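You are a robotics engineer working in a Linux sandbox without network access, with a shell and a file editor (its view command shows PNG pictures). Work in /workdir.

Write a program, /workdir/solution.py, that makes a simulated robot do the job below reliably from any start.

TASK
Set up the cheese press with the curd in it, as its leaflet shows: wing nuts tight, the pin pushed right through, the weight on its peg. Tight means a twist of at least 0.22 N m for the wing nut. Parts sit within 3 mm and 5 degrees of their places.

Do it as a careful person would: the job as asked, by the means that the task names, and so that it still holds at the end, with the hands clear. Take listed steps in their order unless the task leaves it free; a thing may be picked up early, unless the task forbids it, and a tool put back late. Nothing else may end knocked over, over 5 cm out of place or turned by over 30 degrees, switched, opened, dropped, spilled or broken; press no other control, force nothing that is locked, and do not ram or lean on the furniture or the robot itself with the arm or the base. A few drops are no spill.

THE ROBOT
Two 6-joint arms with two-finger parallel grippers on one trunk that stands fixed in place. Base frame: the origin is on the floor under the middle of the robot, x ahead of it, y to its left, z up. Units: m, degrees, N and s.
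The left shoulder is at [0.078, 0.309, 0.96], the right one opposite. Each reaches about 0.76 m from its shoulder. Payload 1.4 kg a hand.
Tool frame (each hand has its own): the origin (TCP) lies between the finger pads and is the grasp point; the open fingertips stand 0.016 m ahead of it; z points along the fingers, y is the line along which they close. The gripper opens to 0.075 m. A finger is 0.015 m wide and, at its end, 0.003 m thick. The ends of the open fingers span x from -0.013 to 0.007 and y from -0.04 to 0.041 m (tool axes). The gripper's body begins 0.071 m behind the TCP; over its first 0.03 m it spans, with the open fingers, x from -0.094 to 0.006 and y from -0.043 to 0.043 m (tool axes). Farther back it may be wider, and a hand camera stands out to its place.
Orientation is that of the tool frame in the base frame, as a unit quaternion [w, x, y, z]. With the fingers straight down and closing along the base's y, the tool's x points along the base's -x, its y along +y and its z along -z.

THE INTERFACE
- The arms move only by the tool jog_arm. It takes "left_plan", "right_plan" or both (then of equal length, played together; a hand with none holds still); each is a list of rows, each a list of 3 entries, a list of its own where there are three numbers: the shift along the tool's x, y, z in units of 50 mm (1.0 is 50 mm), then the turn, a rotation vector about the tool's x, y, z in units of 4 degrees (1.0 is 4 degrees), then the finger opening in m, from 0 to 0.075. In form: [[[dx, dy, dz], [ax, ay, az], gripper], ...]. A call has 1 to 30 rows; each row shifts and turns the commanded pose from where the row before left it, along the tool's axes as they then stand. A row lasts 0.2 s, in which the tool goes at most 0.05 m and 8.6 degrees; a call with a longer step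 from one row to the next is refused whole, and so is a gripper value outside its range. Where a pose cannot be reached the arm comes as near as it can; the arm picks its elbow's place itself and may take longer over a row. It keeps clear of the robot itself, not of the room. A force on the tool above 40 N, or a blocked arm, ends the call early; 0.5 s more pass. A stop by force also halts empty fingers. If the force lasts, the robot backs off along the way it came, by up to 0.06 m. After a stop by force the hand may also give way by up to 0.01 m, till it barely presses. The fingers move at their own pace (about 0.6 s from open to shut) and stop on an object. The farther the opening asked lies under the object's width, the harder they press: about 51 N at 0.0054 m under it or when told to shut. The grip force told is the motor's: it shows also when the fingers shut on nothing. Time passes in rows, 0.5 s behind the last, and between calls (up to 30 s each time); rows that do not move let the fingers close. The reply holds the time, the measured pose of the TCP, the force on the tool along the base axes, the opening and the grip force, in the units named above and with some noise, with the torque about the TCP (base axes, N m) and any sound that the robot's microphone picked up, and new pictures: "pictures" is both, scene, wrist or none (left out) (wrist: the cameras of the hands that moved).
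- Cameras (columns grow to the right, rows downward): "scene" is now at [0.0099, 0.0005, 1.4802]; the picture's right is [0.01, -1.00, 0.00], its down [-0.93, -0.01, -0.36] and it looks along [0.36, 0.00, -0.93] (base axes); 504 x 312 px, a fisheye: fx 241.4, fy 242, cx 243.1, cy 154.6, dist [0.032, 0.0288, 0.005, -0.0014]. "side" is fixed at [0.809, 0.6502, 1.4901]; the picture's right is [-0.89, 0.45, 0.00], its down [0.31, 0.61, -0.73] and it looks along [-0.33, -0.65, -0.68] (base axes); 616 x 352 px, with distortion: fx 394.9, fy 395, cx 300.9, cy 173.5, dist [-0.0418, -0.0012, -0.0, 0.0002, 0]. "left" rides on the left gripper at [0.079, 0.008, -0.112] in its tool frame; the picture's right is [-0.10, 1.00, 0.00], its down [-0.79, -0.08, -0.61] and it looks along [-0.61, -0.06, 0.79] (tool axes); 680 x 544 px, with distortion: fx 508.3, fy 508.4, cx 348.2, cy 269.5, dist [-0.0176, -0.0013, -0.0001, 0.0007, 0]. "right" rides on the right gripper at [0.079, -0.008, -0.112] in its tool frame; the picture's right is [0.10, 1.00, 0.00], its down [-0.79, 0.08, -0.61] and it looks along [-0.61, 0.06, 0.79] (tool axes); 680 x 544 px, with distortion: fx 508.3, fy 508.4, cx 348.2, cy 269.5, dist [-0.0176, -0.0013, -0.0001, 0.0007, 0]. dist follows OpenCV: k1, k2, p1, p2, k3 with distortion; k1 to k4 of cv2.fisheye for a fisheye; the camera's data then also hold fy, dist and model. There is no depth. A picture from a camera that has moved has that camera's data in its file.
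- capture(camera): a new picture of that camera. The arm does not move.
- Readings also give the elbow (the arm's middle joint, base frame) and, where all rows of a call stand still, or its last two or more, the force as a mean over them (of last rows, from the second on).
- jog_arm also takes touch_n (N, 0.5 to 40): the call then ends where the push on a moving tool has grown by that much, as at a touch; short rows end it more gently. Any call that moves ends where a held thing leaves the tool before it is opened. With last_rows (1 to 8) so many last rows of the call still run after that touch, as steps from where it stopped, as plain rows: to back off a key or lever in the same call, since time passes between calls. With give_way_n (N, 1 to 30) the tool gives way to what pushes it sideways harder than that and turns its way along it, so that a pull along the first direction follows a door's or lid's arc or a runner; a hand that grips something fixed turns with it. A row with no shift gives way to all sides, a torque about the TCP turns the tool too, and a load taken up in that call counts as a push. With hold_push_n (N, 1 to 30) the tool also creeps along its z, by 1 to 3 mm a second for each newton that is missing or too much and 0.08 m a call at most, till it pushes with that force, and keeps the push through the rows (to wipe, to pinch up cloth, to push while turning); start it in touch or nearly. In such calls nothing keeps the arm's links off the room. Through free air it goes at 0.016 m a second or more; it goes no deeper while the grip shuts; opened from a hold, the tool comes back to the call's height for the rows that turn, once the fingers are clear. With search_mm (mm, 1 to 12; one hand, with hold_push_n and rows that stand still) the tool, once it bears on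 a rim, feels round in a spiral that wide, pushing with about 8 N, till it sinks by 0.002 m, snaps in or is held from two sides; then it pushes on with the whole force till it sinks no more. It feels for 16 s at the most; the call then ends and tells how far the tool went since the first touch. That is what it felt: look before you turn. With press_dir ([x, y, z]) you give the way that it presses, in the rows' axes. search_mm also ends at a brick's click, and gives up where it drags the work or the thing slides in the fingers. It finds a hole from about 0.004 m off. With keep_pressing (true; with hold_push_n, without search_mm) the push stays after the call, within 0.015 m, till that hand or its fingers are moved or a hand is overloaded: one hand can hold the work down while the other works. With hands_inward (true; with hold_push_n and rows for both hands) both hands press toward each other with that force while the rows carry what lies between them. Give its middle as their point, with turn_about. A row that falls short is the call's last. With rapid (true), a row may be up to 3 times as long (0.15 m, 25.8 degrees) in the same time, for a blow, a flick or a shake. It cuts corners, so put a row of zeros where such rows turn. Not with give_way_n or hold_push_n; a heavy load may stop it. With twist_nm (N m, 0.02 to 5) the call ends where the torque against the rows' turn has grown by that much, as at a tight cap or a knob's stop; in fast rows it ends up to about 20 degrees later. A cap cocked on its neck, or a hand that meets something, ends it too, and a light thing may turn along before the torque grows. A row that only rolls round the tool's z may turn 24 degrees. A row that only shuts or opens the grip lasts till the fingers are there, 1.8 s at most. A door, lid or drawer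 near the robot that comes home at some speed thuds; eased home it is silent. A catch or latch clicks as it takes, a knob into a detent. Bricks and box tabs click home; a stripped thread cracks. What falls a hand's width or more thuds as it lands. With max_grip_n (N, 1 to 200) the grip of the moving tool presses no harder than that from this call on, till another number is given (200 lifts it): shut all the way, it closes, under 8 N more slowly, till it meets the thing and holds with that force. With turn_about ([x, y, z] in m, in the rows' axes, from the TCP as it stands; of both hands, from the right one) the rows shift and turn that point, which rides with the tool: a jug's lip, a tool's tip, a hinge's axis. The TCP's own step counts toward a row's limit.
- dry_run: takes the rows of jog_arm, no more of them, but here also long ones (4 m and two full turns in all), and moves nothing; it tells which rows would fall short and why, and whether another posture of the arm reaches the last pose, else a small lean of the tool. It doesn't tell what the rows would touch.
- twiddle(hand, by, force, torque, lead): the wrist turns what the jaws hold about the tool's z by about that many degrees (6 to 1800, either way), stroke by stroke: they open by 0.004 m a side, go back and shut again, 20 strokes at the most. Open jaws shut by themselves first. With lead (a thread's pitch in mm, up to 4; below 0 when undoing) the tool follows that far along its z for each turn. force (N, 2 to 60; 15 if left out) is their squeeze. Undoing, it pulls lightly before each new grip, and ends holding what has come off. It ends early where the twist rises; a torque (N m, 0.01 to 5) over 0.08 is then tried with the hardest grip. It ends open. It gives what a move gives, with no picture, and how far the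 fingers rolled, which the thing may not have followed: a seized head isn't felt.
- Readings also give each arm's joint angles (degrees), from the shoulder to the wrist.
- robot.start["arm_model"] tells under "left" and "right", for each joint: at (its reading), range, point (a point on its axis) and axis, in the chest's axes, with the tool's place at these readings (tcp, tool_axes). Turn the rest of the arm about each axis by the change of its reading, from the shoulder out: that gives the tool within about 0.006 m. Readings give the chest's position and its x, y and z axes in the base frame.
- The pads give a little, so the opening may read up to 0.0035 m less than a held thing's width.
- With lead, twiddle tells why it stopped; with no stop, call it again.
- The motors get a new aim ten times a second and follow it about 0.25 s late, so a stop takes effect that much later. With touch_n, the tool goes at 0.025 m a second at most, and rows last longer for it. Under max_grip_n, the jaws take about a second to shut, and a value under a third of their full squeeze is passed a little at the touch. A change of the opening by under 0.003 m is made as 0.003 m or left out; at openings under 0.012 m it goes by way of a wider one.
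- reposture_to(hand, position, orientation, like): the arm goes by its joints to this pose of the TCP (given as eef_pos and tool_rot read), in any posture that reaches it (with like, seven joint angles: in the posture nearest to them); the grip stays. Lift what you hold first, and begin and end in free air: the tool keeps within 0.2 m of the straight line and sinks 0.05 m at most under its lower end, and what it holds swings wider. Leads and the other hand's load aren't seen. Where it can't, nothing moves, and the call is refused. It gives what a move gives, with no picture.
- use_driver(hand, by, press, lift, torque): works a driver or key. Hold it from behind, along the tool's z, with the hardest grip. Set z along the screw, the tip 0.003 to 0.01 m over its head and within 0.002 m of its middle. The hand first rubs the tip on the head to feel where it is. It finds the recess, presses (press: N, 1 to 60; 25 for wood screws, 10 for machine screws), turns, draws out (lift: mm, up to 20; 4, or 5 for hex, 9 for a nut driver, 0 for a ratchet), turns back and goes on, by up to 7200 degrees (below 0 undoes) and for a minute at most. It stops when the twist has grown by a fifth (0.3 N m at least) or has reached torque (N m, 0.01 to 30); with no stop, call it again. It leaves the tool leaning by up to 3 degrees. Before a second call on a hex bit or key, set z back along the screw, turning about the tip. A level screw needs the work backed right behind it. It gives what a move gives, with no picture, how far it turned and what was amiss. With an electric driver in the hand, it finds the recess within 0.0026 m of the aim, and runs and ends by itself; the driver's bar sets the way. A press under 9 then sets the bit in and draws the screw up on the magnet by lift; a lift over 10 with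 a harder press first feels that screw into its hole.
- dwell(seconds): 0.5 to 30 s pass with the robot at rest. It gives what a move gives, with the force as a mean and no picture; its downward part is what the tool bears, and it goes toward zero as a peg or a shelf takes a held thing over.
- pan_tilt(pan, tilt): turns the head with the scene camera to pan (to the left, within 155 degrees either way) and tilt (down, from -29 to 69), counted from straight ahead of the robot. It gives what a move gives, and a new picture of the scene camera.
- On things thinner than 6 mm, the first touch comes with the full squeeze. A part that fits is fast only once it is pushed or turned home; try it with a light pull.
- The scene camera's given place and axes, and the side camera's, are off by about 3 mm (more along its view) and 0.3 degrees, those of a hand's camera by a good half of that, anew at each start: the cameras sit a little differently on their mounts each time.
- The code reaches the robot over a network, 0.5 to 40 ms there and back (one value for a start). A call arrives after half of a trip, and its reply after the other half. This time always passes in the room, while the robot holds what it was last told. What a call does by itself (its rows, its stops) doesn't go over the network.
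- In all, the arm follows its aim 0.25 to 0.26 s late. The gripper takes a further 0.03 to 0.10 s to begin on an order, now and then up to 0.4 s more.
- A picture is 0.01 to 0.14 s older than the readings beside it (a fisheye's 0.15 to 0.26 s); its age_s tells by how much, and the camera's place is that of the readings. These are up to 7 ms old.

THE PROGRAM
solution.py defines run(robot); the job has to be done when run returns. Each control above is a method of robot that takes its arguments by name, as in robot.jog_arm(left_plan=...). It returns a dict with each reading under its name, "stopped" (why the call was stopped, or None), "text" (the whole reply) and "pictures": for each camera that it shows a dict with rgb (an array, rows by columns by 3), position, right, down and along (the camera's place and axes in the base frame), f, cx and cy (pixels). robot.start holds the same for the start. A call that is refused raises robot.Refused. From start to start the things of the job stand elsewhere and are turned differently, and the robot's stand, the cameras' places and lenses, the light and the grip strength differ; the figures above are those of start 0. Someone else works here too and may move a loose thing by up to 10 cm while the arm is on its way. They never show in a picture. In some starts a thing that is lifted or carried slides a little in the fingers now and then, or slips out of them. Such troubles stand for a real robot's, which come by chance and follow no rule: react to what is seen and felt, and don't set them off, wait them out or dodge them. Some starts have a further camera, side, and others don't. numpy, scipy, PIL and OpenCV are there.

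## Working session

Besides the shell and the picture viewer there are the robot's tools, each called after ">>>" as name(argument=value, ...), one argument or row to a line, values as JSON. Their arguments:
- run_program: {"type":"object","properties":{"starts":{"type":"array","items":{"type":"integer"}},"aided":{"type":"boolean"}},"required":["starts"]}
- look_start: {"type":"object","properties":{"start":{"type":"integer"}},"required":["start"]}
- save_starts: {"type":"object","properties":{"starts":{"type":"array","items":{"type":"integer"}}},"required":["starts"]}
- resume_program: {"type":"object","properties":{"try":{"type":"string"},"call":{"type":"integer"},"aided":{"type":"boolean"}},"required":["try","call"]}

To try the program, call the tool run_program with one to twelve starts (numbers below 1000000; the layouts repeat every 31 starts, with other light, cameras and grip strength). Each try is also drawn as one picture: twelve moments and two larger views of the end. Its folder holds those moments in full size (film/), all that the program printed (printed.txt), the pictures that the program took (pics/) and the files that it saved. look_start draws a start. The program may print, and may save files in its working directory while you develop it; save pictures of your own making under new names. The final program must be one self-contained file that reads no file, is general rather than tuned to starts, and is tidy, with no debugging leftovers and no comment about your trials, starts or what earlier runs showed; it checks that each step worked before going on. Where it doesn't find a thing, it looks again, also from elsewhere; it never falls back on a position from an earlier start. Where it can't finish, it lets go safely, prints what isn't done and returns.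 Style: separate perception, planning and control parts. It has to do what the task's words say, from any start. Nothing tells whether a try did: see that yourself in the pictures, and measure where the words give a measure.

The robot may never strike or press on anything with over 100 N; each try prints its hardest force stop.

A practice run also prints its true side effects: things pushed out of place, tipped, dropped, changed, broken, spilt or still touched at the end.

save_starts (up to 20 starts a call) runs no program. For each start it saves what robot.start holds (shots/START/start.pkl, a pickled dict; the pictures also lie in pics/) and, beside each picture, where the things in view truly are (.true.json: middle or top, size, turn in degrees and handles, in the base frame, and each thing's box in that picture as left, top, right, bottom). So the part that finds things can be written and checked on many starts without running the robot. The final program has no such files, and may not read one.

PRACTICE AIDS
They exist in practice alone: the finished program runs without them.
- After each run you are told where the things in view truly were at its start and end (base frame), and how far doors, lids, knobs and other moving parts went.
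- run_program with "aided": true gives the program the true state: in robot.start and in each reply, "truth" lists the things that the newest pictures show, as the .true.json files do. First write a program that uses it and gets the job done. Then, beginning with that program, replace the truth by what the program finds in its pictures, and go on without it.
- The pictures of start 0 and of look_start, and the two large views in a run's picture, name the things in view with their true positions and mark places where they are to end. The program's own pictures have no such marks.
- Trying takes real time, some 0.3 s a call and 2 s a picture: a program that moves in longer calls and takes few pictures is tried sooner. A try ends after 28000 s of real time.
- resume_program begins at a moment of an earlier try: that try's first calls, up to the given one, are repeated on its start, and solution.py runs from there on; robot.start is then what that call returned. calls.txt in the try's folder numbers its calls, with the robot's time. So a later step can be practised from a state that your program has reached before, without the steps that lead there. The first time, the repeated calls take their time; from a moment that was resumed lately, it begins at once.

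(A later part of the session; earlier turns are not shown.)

```bash
cd /workdir; cat src/50_space.py src/90_job.py
```

```text
# ======================================================================================
# Planning
# ======================================================================================

class Space:
    """The room as one arm has to keep clear of it.

    The table and the things that are seen from close by may be come nearer to: gaps to them count
    threefold. The other arm may be given further postures that it is going to take.
    """

    FAR = 0.04

    def __init__(self, scene, hand, postures, without=(), close=(), later=()):
        self.scene, self.limb, self.nearer = scene, postures[hand].limb, 3 if close else 1
        self.chain = self.limb.chain
        other = postures[other_than(hand)]
        self.other = other.limb.chain, np.array([other.joints(), *later])
        self.bodies = [(t.shape, t.pose(postures), self.nearer if t in close or t.kind in FLAT else 1)
                       for t in scene.things if t.parent != hand and t not in without]

    def distance(self, points):
        """How far the points are from everything, up to FAR."""
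        flat = points.reshape(-1, 3)
        gaps = np.minimum(self.scene.room_distance(flat, self.nearer), self.FAR)
        low, high = flat.min(axis=0) - self.FAR, flat.max(axis=0) + self.FAR
        for shape, pose, factor in self.bodies:
            corners, far = carry(pose, shape.corners), self.FAR / factor
            first, last = corners.min(axis=0), corners.max(axis=0)
            if np.all(first < high) and np.all(last > low):
                near = np.flatnonzero(np.all((flat > first - far) & (flat < last + far), axis=1))
                gaps[near] = np.minimum(gaps[near], factor * shape.distance(carry(inverse(pose), flat[near])))
        return gaps.reshape(points.shape[:-1])

    def arm_room(self, joints):
        """Room round the forearm and wrist; the other arm is given a wide berth."""
        centres, radii = self.chain.balls(joints)
        apart = self.chain.apart(joints, *self.other).min(axis=1) - 0.03
        beside = np.min(self.scene.room_distance(centres) - radii, axis=-1)
        return np.minimum(apart, beside)

    def rod_room(self, tools):
        """Room between the palm and the rods, which are thin enough to pass between its probes."""
        rods = grid(RODS, [0], np.linspace(DECK, ROD_TOP - 4, 12)) * MM
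        return np.min([factor * (PALM.distance(carry(inverse(tools) @ pose, rods)).min(axis=-1) - 0.004)
                       for shape, pose, factor in self.bodies if shape is SHAPES["base"]] + [np.ones(len(tools))], 0)

    def room(self, joints, probes):
        """The least gap at each posture; probes are points of the hand and its load in the tool frame."""
        gaps = [np.zeros(0)]
        for batch in np.array_split(joints, 1 + len(joints) * len(probes) // 60000) if len(joints) else ():
            tools = self.chain.tool(batch)
            gaps.append(np.min([self.distance(carry(tools, probes)).min(axis=-1), self.rod_room(tools),
                                self.arm_room(batch)], axis=0))
        return np.concatenate(gaps)

    def sweep(self, first, last):
        """Postures about a centimetre apart on the straight line between two."""
        travel = np.abs(last - first) @ [0.5, 0.5, 0.4, 0.25, 0.2, 0.13]
        return np.linspace(first, last, int(travel / 0.015) + 2)

    def route(self, first, last, probes, margin=0.018):
        """Postures to pass on a free way between two, or None."""
        ends = self.chain.tool(np.array([first, last]))
        spare = self.room(np.array([first, last]), probes) - 2 * MM

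        def free(stops):
            path = np.vstack([self.sweep(a, b) for a, b in zip(stops, stops[1:])])
            tools = self.chain.tool(path)
            away = norm(tools[:, None, :3, 3] - ends[:, :3, 3])
            return np.all(self.room(path, probes) > np.minimum(margin, np.min(spare + 0.2 * away, axis=1)))

        def raised(joints, tool):
            """The posture itself, and ones with the hand higher up and drawn in."""
            inward = unit((self.chain.foot - tool[:3, 3]) * [1, 1, 0])
            moves = [shift(Z * up + inward * back) @ turn(np.cross(Z, inward) * swing * DEG, tool[:3, 3]) @ tool
                     for up, back, swing in ((0.05, 0, 0), (0.1, 0.03, 0), (0.1, 0, 20), (0.17, 0.06, 15),
                                             (0.24, 0.08, 30))]
            higher = self.chain.solve(np.array(moves))
            return [[]] + [[q] for q in higher[self.chain.spare(higher) > 2 * DEG]]

        ways = [[first, *up, *down, last] for up in raised(first, ends[0]) for down in raised(last, ends[1])]
        ways.sort(key=lambda stops: sum(len(self.sweep(a, b)) for a, b in zip(stops, stops[1:])))
        hubs = [np.r_[q[0], np.array([15, 75, 55, 90]) * DEG, q[5]] for q in (first, last)]
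        ways += [[first, *up, *hubs, *down, last]
                 for up in raised(first, ends[0])[:3] for down in raised(last, ends[1])[:3]]
        return next((stops[1:] for stops in ways if free(stops)), None)


def hand_probes(gap, load=None):
    """Points on the hand, and on the thing that it holds, in the tool frame."""
    (palm, _), *fingers = hand_bodies(np.eye(4), gap)
    points = [thinned(palm.sparse, 0.022)] + [carry(pose, shape.sparse) for shape, pose in fingers]
    points += [carry(pose, shape.edges[shape.edges[:, 0, 2] > -0.015, 0]) for shape, pose in fingers]
    return np.vstack(points + ([carry(load.local(), load.shape.sparse)] if load else []))


def effort(first, last):
    return np.abs(last - first) @ [1, 1, 1, 0.7, 0.7, 0.5]


def aimed_postures(limb, targets, distances, rng, wide=0.15):
    """Reachable postures whose hand camera looks at the targets from these distances."""
    count, chain = len(targets), limb.chain
    bearing = np.arctan2(*(targets - chain.foot)[:, 1::-1].T)
    yaw, pitch, lean = rng.uniform([-110, -30, -35], [110, 45, 35], (count, 3)).T * DEG
    axes = tool_axes(bearing + yaw, pitch, lean)
    mount = limb.camera.local()
    rays = unit(rng.uniform([-wide, -0.42, 1], [wide, -0.1, 1], (count, 3)))
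    offsets = mount[:3, 3] + distances[:, None] * spin(mount, rays)
    joints = chain.solve(pose_of(axes, targets - (axes @ offsets[..., None])[..., 0]))
    radius = norm((chain.tool(np.nan_to_num(joints))[:, :3, 3] - chain.foot)[:, :2])
    return joints[(chain.spare(joints) > 7 * DEG) & (radius > 0.25) & (np.abs(joints[:, 0]) < 75 * DEG)]


def sight(limb, lens, joints, points):
    """How well the open hand's camera shows each point from each posture, 0 to 1, and from where."""
    tools = limb.chain.tool(joints)
    cameras = tools @ limb.camera.local()
    local = carry(inverse(cameras), points)
    pixels = lens.project(local)
    mask = lens.covered([(shape, inverse(limb.camera.local()) @ pose)
                         for shape, pose in hand_bodies(np.eye(4), WIDE_OPEN)], 12)
    shown = lens.shows(pixels, 25) & (sample(mask, pixels, cv2.INTER_NEAREST) == 0)
    return shown * np.minimum(1, (0.33 / norm(local)) ** 2), unit(cameras[:, None, :3, 3] - points)


def survey_postures(space, lens, cells, start, count, rng):
    """Postures whose pictures together show the cells, from more than one side."""
    targets = cells[rng.integers(len(cells), size=4000)]
    joints = aimed_postures(space.limb, targets, rng.uniform(0.3, 0.48, len(targets)), rng)[:500]
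    joints = joints[space.room(joints, hand_probes(WIDE_OPEN)) > 0.025]
    quality, ways = sight(space.limb, lens, joints, cells)
    quality = quality * np.clip(1.5 * ways[..., 2], 0, 1)
    chosen, want = [], np.ones(quality.shape)
    for _ in range(count):
        best = np.argmax(np.sum(quality * want, axis=1))
        alike = np.exp(-(angle_between(ways, ways[best]) / (20 * DEG)) ** 2)
        want *= 1 - np.sqrt(quality[best]) * (0.6 + 0.35 * alike)
        chosen.append(joints[best])
    ordered = [start]
    while chosen:
        ordered.append(chosen.pop(int(np.argmin(effort(ordered[-1], np.array(chosen))))))
    return ordered[1:]



def viewpoints(space, lens, points, screens, eyes, rng, distances=(0.22, 0.33)):
    """Postures that show the points past the screens, the best first; they look across the eyes' way."""
    middle, count = points.mean(axis=0), 4000
    joints = aimed_postures(space.limb, np.tile(middle, (count, 1)), rng.uniform(*distances, count), rng, 0.45)
    joints = joints[space.arm_room(joints) > 0.03][:500]
    if not len(joints):
        return joints
    quality, ways = sight(space.limb, lens, joints, points)
    places = (space.chain.tool(joints) @ space.limb.camera.local())[:, :3, 3]
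    merit = np.clip(4 * ways[:, 0, 2], 0, 1) / norm(places - middle) ** 0.7
    for eye in eyes:
        merit *= np.minimum(np.sin(angle_between(places - middle, eye - middle)), 0.93) + 0.05
    best = np.argsort(-merit * quality.mean(axis=1))[:300]
    best = best[space.room(joints[best], hand_probes(WIDE_OPEN)) > 0.03][:50]
    shown = [np.mean(quality[i] * in_sight(points, places[i], screens, 2 * MM)) for i in best]
    return joints[best[np.argsort(-merit[best] * np.square(shown))]]


# ======================================================================================
# The job
# ======================================================================================

class Job:
    """The leaflet's steps, each checked and tried again if it goes wrong."""

    def __init__(self, robot):
        self.hands, self.seats = Hands(robot), seats()
        self.rig, self.scene = self.hands.rig, self.hands.scene

    def survey(self):
        hands, scene = self.hands, self.scene
        scene.unseen_height = 0.16
        hands.park()
        head_view = self.rig.look_from_head()
        scene.learn_table(head_view)
        scene.learn_things(head_view, hands.look_round(8))
        scene.unseen_height = 0
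        for thing in scene.things:
            thing.recentre()

    def review(self):
        """Looks over the whole table again, for what has been missed, moved or dropped."""
        self.hands.park()
        self.scene.unseen_height = 0.12
        try:
            views = self.hands.look_round(7)
        finally:
            self.scene.unseen_height = 0
        self.scene.review(views)

    def find(self, kind, place):
        """The loose part of a kind that lies nearest to a place, seen from close by."""
        for _ in range(3):
            for thing in sorted(set(self.scene.all(kind)) & set(self.scene.loose()), key=lambda t: norm(t.middle() - place)):
                if self.hands.inspect(thing, 0.04) or self.hands.inspect(thing, 0.14):
                    return thing
                self.scene.things.remove(thing)
            self.review()
        raise Trouble(f"the {kind} is not to be seen")

    def bring_base(self):
        base, = self.scene.all("base")
        drag = Drag(self.scene, base)
        for _ in range(5):
            self.hands.park()
            for rod, way, after in drag.plan(self.scene.loose()):
                take = drag.grasp(self.rig.postures(), rod, way, after)
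                if take.hand:
                    break
            else:
                return
            self.hands.drag(base, take, way)
            base.assume(after, LEVEL)
            self.hands.inspect(base, 0.06)

    def fetch(self, seat):
        """Takes a part in a way in which it reaches its seat; tells the arm that holds it."""
        hands, scene = self.hands, self.scene
        host = scene.all(seat.host)[0]
        place = carry(host.pose(), seat.pose[:3, 3])
        for _ in range(6):
            thing = self.find(seat.kind, place)
            parked = {hand: Posture(arm.limb, hands.PARK, 0, WIDE_OPEN) for hand, arm in hands.arms.items()}
            take, stage = Mover(scene, parked, thing).plan(goal_of(seat, host.pose()))
            if hands.pick(thing, take):
                if not stage:
                    return hands.arms[take.hand]
                hands.put_down(hands.arms[take.hand], stage)
        raise Trouble(f"the {seat.kind} cannot be brought to its place")

    def tighten(self, seat):
        nut = seat.thing
        turning = Turning(self.scene, self.rig.postures(), nut.parent.pose(), seat, nut)
        for _ in range(24):
            if self.hands.screw(nut, *turning.take(nut)):
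                return
        raise Trouble("the nut does not get tight")

    def install(self, seat):
        arm = self.fetch(seat)
        docking = self.hands.present(arm, seat)
        self.hands.insert(arm, docking)
        self.hands.leave(arm, docking)
        seat.thing = docking.thing
        self.hands.park(self.hands.arms[other_than(arm.hand)])
        if seat.kind == "nut":
            self.tighten(seat)
```

```bash
cd /workdir; cat src/10_parts.py src/15_chain.py src/26_scene.py
```

```text
# ---- The parts. Sizes in millimetres; z is up as a part sits in the press. ----

TABLE_TOP = 0.74
DECK = 28
PRESS_AXIS = -36
ROD_SPAN = 88
RODS = (PRESS_AXIS - ROD_SPAN, PRESS_AXIS + ROD_SPAN)
ROD_TOP = 155
STUDS = grid(both(38.9), both(38.9)) + (PRESS_AXIS, 0)
PIVOT = (-35, 50.4)
LEVER_HOLE = (-103, 11)
LEVER_PEG = 97
BRIDGE_TOP = DECK + 92 + 16
THREAD = 7
PITCH = 1.25


def wing(side):
    outline = ((7, 2.8), (10.4, 2.8), (18.2, 13.3), (16.7, 17.8), (11.4, 17.1), (7, 10))
    return Hull([(side * x, y, z) for x, z in outline for y in both(1.7)], "brass", soft=1)


SHAPES = {
    "board": Shape([box(both(160), both(130), (0, 10), "green", soft=2)], step=10),
    "holder": Shape([box(both(14), both(14), (0, 16), "pale")], [Tube(15, 0, 16)], step=3),
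    "base": Shape([box(both(150), both(65), (0, DECK), "pale", soft=3)]
                  + [Tube(8, DECK, ROD_TOP, at=(x, 0, 0), soft=1) for x in RODS]
                  + [Ball(8.2, (x, y, DECK + 2.8)) for x, y in STUDS], step=5,
                  marks=[((x, y, DECK + 4), "red") for x, y in STUDS] + [((x, 0, ROD_TOP - 5), "grey") for x in RODS]),
    "dish": Shape([Tube(100, 0, 18, "grey", bore=95), Tube(95, 0, 4, "grey"), Tube(73, 4, 8, "grey", bore=69)],
                  step=6),
    "mould": Shape([Tube(67, 0, 52, "grey", bore=59.8), Tube(60, 0, 3, "grey")], step=5),
    "curd": Shape([Tube(54, 0, 40, "grey", soft=3)]),
    "follower": Shape([Tube(58, 0, 12, "red", soft=0.8), Tube(28, 12, 26, "red", soft=0.8)]),
    "pillar": Shape([Tube(25.7, 0, 92, "red", bore=9.2)], step=3),
    "bridge": Shape([box(both(104), both(19), (0, 16), "pale")]
                    + [box((PIVOT[0] - 11, PIVOT[0] + 11), (7.6 * s, 15.5 * s), (16, 61), "pale") for s in (1, -1)],
                    [Tube(d, 0, 16, at=(x, 0, 0)) for x, d in ((-ROD_SPAN, 9), (0, 14.8), (ROD_SPAN, 9))]
                    + [Tube(6.4, *ends, at=(PIVOT[0], 0, PIVOT[1]), axis=Y) for ends in ((-15.5, -7.6), (7.6, 15.5))]),
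    "nut": Shape([Tube(16.9, 0, 11, "brass", bore=8.4), wing(1), wing(-1)], step=2),
    "plunger": Shape([Tube(13.8, 0, 45, "grey"), Tube(22, 45, 54.8, "grey"), Tube(16, 54.8, 58, "grey")], step=2.5,
                     shiny=True),
    "lever": Shape([box(both(115), both(7), (0, 22), "red"), Tube(8, 22, 38, at=(LEVER_PEG, 0, 0))],
                   [Tube(6.4, -7, 7, at=(LEVER_HOLE[0], 0, LEVER_HOLE[1]), axis=Y)],
                   marks=[((LEVER_PEG, 0, 37), "grey")]),
    "pin": Shape([Hull([(9.3 * np.cos(a), 9.3 * np.sin(a), z) for a in np.arange(6) * 60 * DEG for z in (0, 18)],
                       "brass", 0.6), Tube(6, -37, 0, "brass", soft=1)], step=2.5),
    "weight": Shape([Tube(44, 0, 28, "dark", bore=9.2, soft=0.8)], step=3),
}

LEAFLET = Hull([(x, y, z) for x, z in ((-3, 0), (80, 280), (220, 0)) for y in both(230)])

COUNTS = {"base": 1, "dish": 1, "mould": 1, "curd": 1, "lever": 1, "bridge": 1, "follower": 1, "pillar": 2,
          "weight": 1, "pin": 1, "nut": 2, "holder": 1, "plunger": 1}
FLAT = ("board", "base", "holder")
ROUND = ("dish", "mould", "curd", "follower", "pillar", "plunger", "weight")
EITHER_END = ("curd", "pillar", "weight")

# The ways in which a part can lie, the usual one first: its own direction that then points down.
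RESTS = {"dish": [-Z, Z], "mould": [-Z, X, Z], "curd": [-Z, X], "follower": [-Z, Z, X + Z], "pillar": [-Z, X],
         "bridge": [-Z, Y, -Y], "nut": [-Z, Y, Y - Z, Z], "plunger": [-Z, X - 0.08 * Z, Z], "lever": [-Z, Y, -Y],
         "pin": [Y, Z], "weight": [-Z, X], "board": [-Z], "base": [-Z], "holder": [-Z]}


def squashed_curd(width):
    """The curd's shape between fingers that close along its y."""
    rim = Tube(54, 0, 40).spokes(27, 6) * [27.5, np.clip(width / 2 / MM, 20, 27), 0]
    return Shape([Hull(np.vstack([rim + Z * 2, rim + Z * 40]), "grey", 3)])


def symmetries(kind):
    """The turns that leave a part looking the same."""
    count = 24 if kind in ROUND else {"pin": 6, "holder": 4, "nut": 2, "board": 2}.get(kind, 1)
    turns = turn(Z * np.linspace(0, 2 * np.pi, count, endpoint=False)[:, None])
    return np.vstack([turns, turns @ turn(X * np.pi, SHAPES[kind].middle)]) if kind in EITHER_END else turns


def resting(kind, down):
    """The part's pose with that direction down, its middle over the origin and its foot at height nought."""
    shape = SHAPES[kind]
    pose = turn(align(down, -Z) if down[2] < 1 or down[0] else X * np.pi) @ shift(-shape.middle)
    return shift(-Z * carry(pose, shape.corners)[:, 2].min()) @ pose


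# ---- The hand, in its tool frame. ----

WIDE_OPEN = 0.075
FINGERTIP = 0.016


def finger(side):
    """A finger whose pad lies in the plane y = 0."""
    cuts = ((16, -3, 0, 2.5), (-14, -31, 0.5, 6.5), (-58, -80, 2.5, 24.6))
    rings = [grid((back, 7.5), (side * inner, side * outer), [z]) for z, back, inner, outer in cuts]
    return Shape([Hull(np.vstack(pair)) for pair in zip(rings, rings[1:])], step=5)


FINGERS = {side: finger(side) for side in (1, -1)}
PALM = Shape([box((-95, 7), both(43), (-86, -58)), Tube(58, -185, -86, at=(-44, 0, 0)),
              box((-15, 70), both(12), (-116, -104)), box((61, 97), both(26), (-128, -91))], step=8)
HAND_BALLS = MM * np.array([(0, 0, 0, 22), (-20, 0, -35, 42), *grid((-72, -18), both(20), [-72], [36]),
                            (-44, 0, -115, 38), (-44, 0, -160, 38), (30, 0, -110, 22), (79, 0, -110, 36)])


def hand_bodies(tool, gap):
    return [(PALM, tool)] + [(FINGERS[side], tool @ shift(Y * side * gap / 2)) for side in FINGERS]


def tool_axes(yaw, pitch, lean=0):
    """Fingers down, then leaned to the left, swung ahead by pitch and turned about the vertical."""
    yaw, pitch, lean = (np.asarray(angle, float)[..., None] for angle in (yaw, pitch, lean))
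    return rotation(yaw * Z) @ rotation(-pitch * Y) @ rotation(lean * X) @ np.diag([-1.0, 1, -1])


class Chain:
    """Kinematics of one arm: a swivel, three parallel joints, a sideways joint and a roll.

    stand tells how the whole arm is displaced from where the robot reckons it to be.
    """

    JOINTS = [0, 1, 3, 4, 5, 6]

    def __init__(self, start, hand, stand=pose_of):
        self.stand = stand
        model, chest = start["arm_model"][hand], np.array(start["chest position"])
        self.rest = np.array(model["at"])[self.JOINTS] * DEG
        self.limits = np.array(model["range"])[self.JOINTS] * DEG
        self.points = np.array(model["point"])[self.JOINTS] + chest
        self.axes = unit(np.array(model["axis"])[self.JOINTS])
        self.rest_pose = pose_of(Rotation.from_matrix(np.array(model["tool_axes"]).T).as_matrix(), model["tcp"] + chest)
        self.foot = self.points[0]
        wrist = self.points[4] + self.axes[4] * ((self.points[5] - self.points[4]) @ self.axes[4])
        self.wrist_in_tool = carry(inverse(self.rest_pose), wrist)
        self.outward = np.cross(self.axes[1], Z)
        self.bends = np.array([self.flat(p, self.outward) for p in (*self.points[1:4], wrist)])

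    def flat(self, point, outward):
        """A point of the arm's plane as a complex number: outward + i * up."""
        return np.sum((point - self.foot) * outward, axis=-1) + 1j * point[..., 2]

    def links(self, joints):
        """How each link has moved from its rest pose."""
        moves = turn(self.axes * (joints - self.rest)[..., None], self.points)
        moves[..., 0, :, :] = self.stand() @ moves[..., 0, :, :]
        for i in range(1, 6):
            moves[..., i, :, :] = moves[..., i - 1, :, :] @ moves[..., i, :, :]
        return moves

    def tool(self, joints):
        return self.links(joints)[..., 5, :, :] @ self.rest_pose

    def screws(self, joints):
        """Columns of the tool's twist (shift at the origin, turn) for each joint."""
        links = self.links(joints)
        axes, points = (links[:, :3, :3] @ self.axes[..., None])[..., 0], carry(links, self.points[:, None])[:, 0]
        return np.hstack([np.cross(points, axes), axes]).T

    def solve(self, poses):
        """Joint angles for tool poses, elbow up; NaN where out of reach. Limits are not applied."""
        def signed(a, b, axis):
            return np.arctan2(np.sum(np.cross(a, b) * axis, axis=-1), np.sum(a * b, axis=-1))

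        poses = inverse(self.stand()) @ poses
        wrist = carry(poses, self.wrist_in_tool)
        outward = unit((wrist - self.foot) * [1, 1, 0])
        swivel = signed(self.outward, outward, self.axes[0])
        left = rotation(-swivel[..., None] * self.axes[0]) @ poses[..., :3, :3] @ self.rest_pose[:3, :3].T
        roll_axis, pitch_axis, side_axis = left @ self.axes[5], self.axes[3], self.axes[4]
        side = angle_between(roll_axis, pitch_axis) - angle_between(self.axes[5], pitch_axis)
        side = side * np.sign(np.cross(pitch_axis, self.axes[5]) @ side_axis)
        sideways = rotation(side[..., None] * side_axis)
        pitch = signed(np.cross(pitch_axis, sideways @ self.axes[5]), np.cross(pitch_axis, roll_axis), pitch_axis)
        rolled = np.swapaxes(rotation(pitch[..., None] * pitch_axis) @ sideways, -1, -2) @ left
        roll = signed(side_axis, rolled @ side_axis, self.axes[5])
        upper, fore, last = np.diff(self.bends)
        span = self.flat(wrist, outward) - last * np.exp(-1j * pitch) - self.bends[0]
        cosine = (abs(upper) ** 2 + abs(span) ** 2 - abs(fore) ** 2) / (2 * abs(upper) * abs(span))
        elbow = abs(upper) * np.exp(1j * (np.angle(span) + np.arccos(np.clip(cosine, -1, 1))))
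        first, second = np.angle(upper / elbow), np.angle(fore / (span - elbow))
        joints = self.rest + np.stack([swivel, first, second - first, pitch - second, side, roll], axis=-1)
        joints = (joints + np.pi) % (2 * np.pi) - np.pi
        return np.where((np.abs(cosine) < 1)[..., None], joints, np.nan)

    def balls(self, joints):
        """Centres and radii of balls that cover the forearm and the wrist."""
        elbow, pitch = self.points[2:4]
        wrist = carry(self.rest_pose, self.wrist_in_tool)
        cover = [(2, elbow + (pitch - elbow) * t, 0.045) for t in np.linspace(0, 1, 6)]
        cover += [(3, wrist + self.axes[4] * 0.06, 0.045), (3, (wrist + pitch) / 2 + self.axes[4] * 0.04, 0.04)]
        links = self.links(joints)
        centres = [carry(links[..., link, :, :], centre) for link, centre, _ in cover]
        return np.stack(centres, axis=-2), np.array([radius for _, _, radius in cover])

    def knots(self, joints):
        """The same with balls that cover the hand and its camera."""
        centres, radii = self.balls(joints)
        on_hand = carry(self.tool(joints), HAND_BALLS[:, :3])
        return np.concatenate([centres, on_hand], axis=-2), np.r_[radii, HAND_BALLS[:, 3]]

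    def apart(self, joints, other, other_joints):
        """The gap to another arm, by posture of this arm and of that one."""
        (own, radii), (others, other_radii) = self.knots(joints), other.knots(other_joints)
        gaps = cdist(own.reshape(-1, 3), others.reshape(-1, 3)).reshape(own.shape[:2] + others.shape[:2])
        return np.min(gaps - radii[:, None, None] - other_radii, axis=(1, 3))

    def spare(self, joints):
        """The least angle left to a joint's end; the elbow stays bent."""
        room = np.minimum(joints - self.limits[:, 0], self.limits[:, 1] - joints).min(axis=-1)
        return np.nan_to_num(np.minimum(room, joints[..., 2] - 24 * DEG), nan=-np.pi)



class Scene:
    """What is known of the table and of the things on it."""

    def __init__(self, limbs):
        self.limbs, self.things, self.wood = limbs, [], {}
        self.rng, self.table = np.random.default_rng(0), Table()
        self.unseen_height = 0

    def all(self, kind):
        return [thing for thing in self.things if thing.kind == kind]

    def held(self, hand):
        return next((thing for thing in self.things if thing.parent == hand), None)

    def loose(self):
        """The things that lie about: not in a hand and not in the press."""
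        return [thing for thing in self.things if thing.parent is None and thing.kind != "base"]

    def press(self):
        return [thing for thing in self.things if isinstance(thing.parent, Thing) or thing.kind == "base"]

    def ground(self, places):
        """The height of the table, or of the board or the base on it."""
        heights = np.full(len(places), TABLE_TOP)
        for thing in self.all("board") + self.all("base"):
            slab = thing.shape.solids[0]
            under = slab.distance(carry(inverse(thing.pose()), np.c_[places, heights * 0 + TABLE_TOP + MM])) < 0
            heights[under] = TABLE_TOP + slab.corners[:, 2].max()
        return heights

    def room_distance(self, points, nearer=1):
        """How far the points are from the wall, the leaflets and, so many times over, the table."""
        top = nearer * (points[..., 2] - TABLE_TOP - self.unseen_height)
        top = np.maximum(top, self.table.near - 0.01 - points[..., 0])
        gaps = np.minimum(top, points[..., 1] - self.table.right)
        for pose in self.table.leaflets:
            gaps = np.minimum(gaps, LEAFLET.distance(carry(inverse(pose), points)))
        return gaps

    def cells(self, step):
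        """Places on the table in front of the leaflets."""
        table = self.table
        places = grid(np.arange(table.near - 0.01, 0.82, step), np.arange(table.right + 0.005, table.left, step))
        behind = [carry(inverse(pose), np.c_[places, np.zeros(len(places))]) for pose in table.leaflets]
        return places[np.all([(p[:, 0] < -0.005) | (np.abs(p[:, 1]) > 0.23) for p in behind], axis=0)]

    def sheets(self, views, whole=False, without=None):
        """What the views show of the table top, or all that they show."""
        for camera in {view.camera.parent for view in views} - set(self.wood):
            self.wood[camera] = wood_tint([view for view in views if view.camera.parent == camera])
        floor = None if whole else np.pad(self.cells(0.005), ((0, 0), (0, 1)), constant_values=TABLE_TOP)
        sheets = [Sheet(view, self.wood[view.camera.parent], floor) for view in views]
        for sheet, thing in itertools.product(sheets, self.things):
            if thing.kind != "board" and thing is not without:
                sheet.explain(thing)
        return sheets

    def learn_table(self, view):
        """From the head's picture: the table and its two boards."""
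        sheet, = self.sheets([view], whole=True)
        self.table.learn(sheet, self.rng)
        self.things = []
        search = Search(self, [sheet], self.cells(Search.CELL))
        for _ in range(2):
            board, fit = search.find("board")
            if fit < 0.3:
                raise Trouble("the boards are not to be seen")
            self.things.append(board)
            sheet.explain(board)

    def learn_things(self, head_view, views):
        """From the hands' pictures: how the arms truly stand, and where the parts are."""
        for limb in self.limbs.values():
            own = self.sheets([view for view in views if view.camera is limb.camera], whole=True)
            calibrate(limb, own, self.things, self.rng)
            self.tie([sheet.view for sheet in own], [], (12, 8))
        self.tie(views + [head_view], self.things, (6, 4))
        for kinds, shown in ((["base"], views + [head_view]), (list(COUNTS), views)):
            self.search(self.sheets(shown), kinds, self.cells(Search.CELL))
            self.tie(views + [head_view], self.things, (5, 3))

    def review(self, views):
        """Forgets the loose parts that the views do not bear out, and looks for all that is missing."""
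        self.follow(views, [], reaches=(8, 5))
        self.tie(views, self.loose() + self.all("base"), (6, 4, 3))
        self.things = [thing for thing in self.things
                       if thing not in self.loose() or thing.kind == "board" or self.fit(thing, views) > 0.3]
        self.search(self.sheets(views), list(COUNTS), self.cells(Search.CELL))
        for thing in self.loose():
            thing.recentre()

    def search(self, sheets, kinds, cells):
        """Adds what is still missing of these kinds, as far as it shows."""
        search = Search(self, sheets, cells)
        for least in (0.5, 0.3):
            for kind in kinds:
                while len(self.all(kind)) < COUNTS[kind]:
                    thing, fit = search.find(kind)
                    if fit < least:
                        break
                    self.things.append(thing)
                    for sheet in sheets:
                        sheet.explain(thing)

    def tie(self, views, free, reaches):
        """Fits the arms' errors, and the places of the free things, to many views at once."""
        hands = {view.camera.parent for view in views} & set(HANDS)
        errors = [error for hand in sorted(hands) for error in self.limbs[hand].errors()]
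        errors += [view.postures[view.camera.parent].error if view.camera.parent else view.camera.error
                   for view in views]
        adjust(views, self.things, errors + [thing.error for thing in free], self.things, reaches)

    def follow(self, views, free, seen=None, reaches=(8, 4, 3)):
        """Fits the free things, and the arms as they stood, to pictures from close by."""
        postures = [view.postures[frame.parent] for view in views for frame in (view.camera, *free)
                    if frame.parent in HANDS]
        adjust(views, seen or self.things, [frame.error for frame in dict.fromkeys(postures + free)], self.things,
               reaches)

    def catch(self, thing, views, seen=None):
        """Fits a thing that may be too far off its guess for its edges alone; tells how well it fits."""
        def score(steps, _):
            poses = thing.stepped(steps)
            return sum(sheet.scores(thing.shape, camera @ poses)[0] for sheet, camera in zip(sheets, cameras))

        def fit_from(guess):
            thing.assume(guess, spread, thing.parent, thing.pivot)
            self.follow(views, [thing], seen, (8, 4, 3))
            return self.fit(thing, views)

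        first, spread = thing.local(), thing.error.spread
        found = [(fit_from(first) + 0.03, first)]
        if found[0][0] < 0.6:
            sheets = self.sheets(views, True, thing)
            cameras = [inverse(view.pose()) @ thing.pose(view.postures) @ inverse(thing.local()) for view in views]
            for width in (1, 1.7, 2.5):
                thing.guess = first
                guess = thing.stepped(climb(score, width * spread, self.rng, 6, 160))
                found.append((fit_from(guess), guess))
        return fit_from(max(found, key=lambda entry: entry[0])[1])

    def fit(self, thing, views):
        """The share of the thing's edges that the views bear out."""
        return support(matches_of(views, [thing], self.things, 3))

    def locate(self, thing, views, radius):
        """Looks for a thing within a radius of where it was; False if it is not there."""
        self.things.remove(thing)
        self.follow(views, [])
        cells = self.cells(Search.CELL)
        search = Search(self, self.sheets(views), cells[norm(cells - thing.middle()[:2]) < radius])
        found, fit = max(search.best_of(thing.kind, [thing.pose()]), search.find(thing.kind), key=lambda f: f[1])
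        self.things.append(thing)
        if fit > 0.4:
            thing.assume(found.pose(), found.error.spread / 2)
            self.follow(views, [thing], reaches=(4, 3))
            thing.assume(thing.pose(), LEVEL if thing.kind in FLAT else LOCATED)
        return fit > 0.4
```

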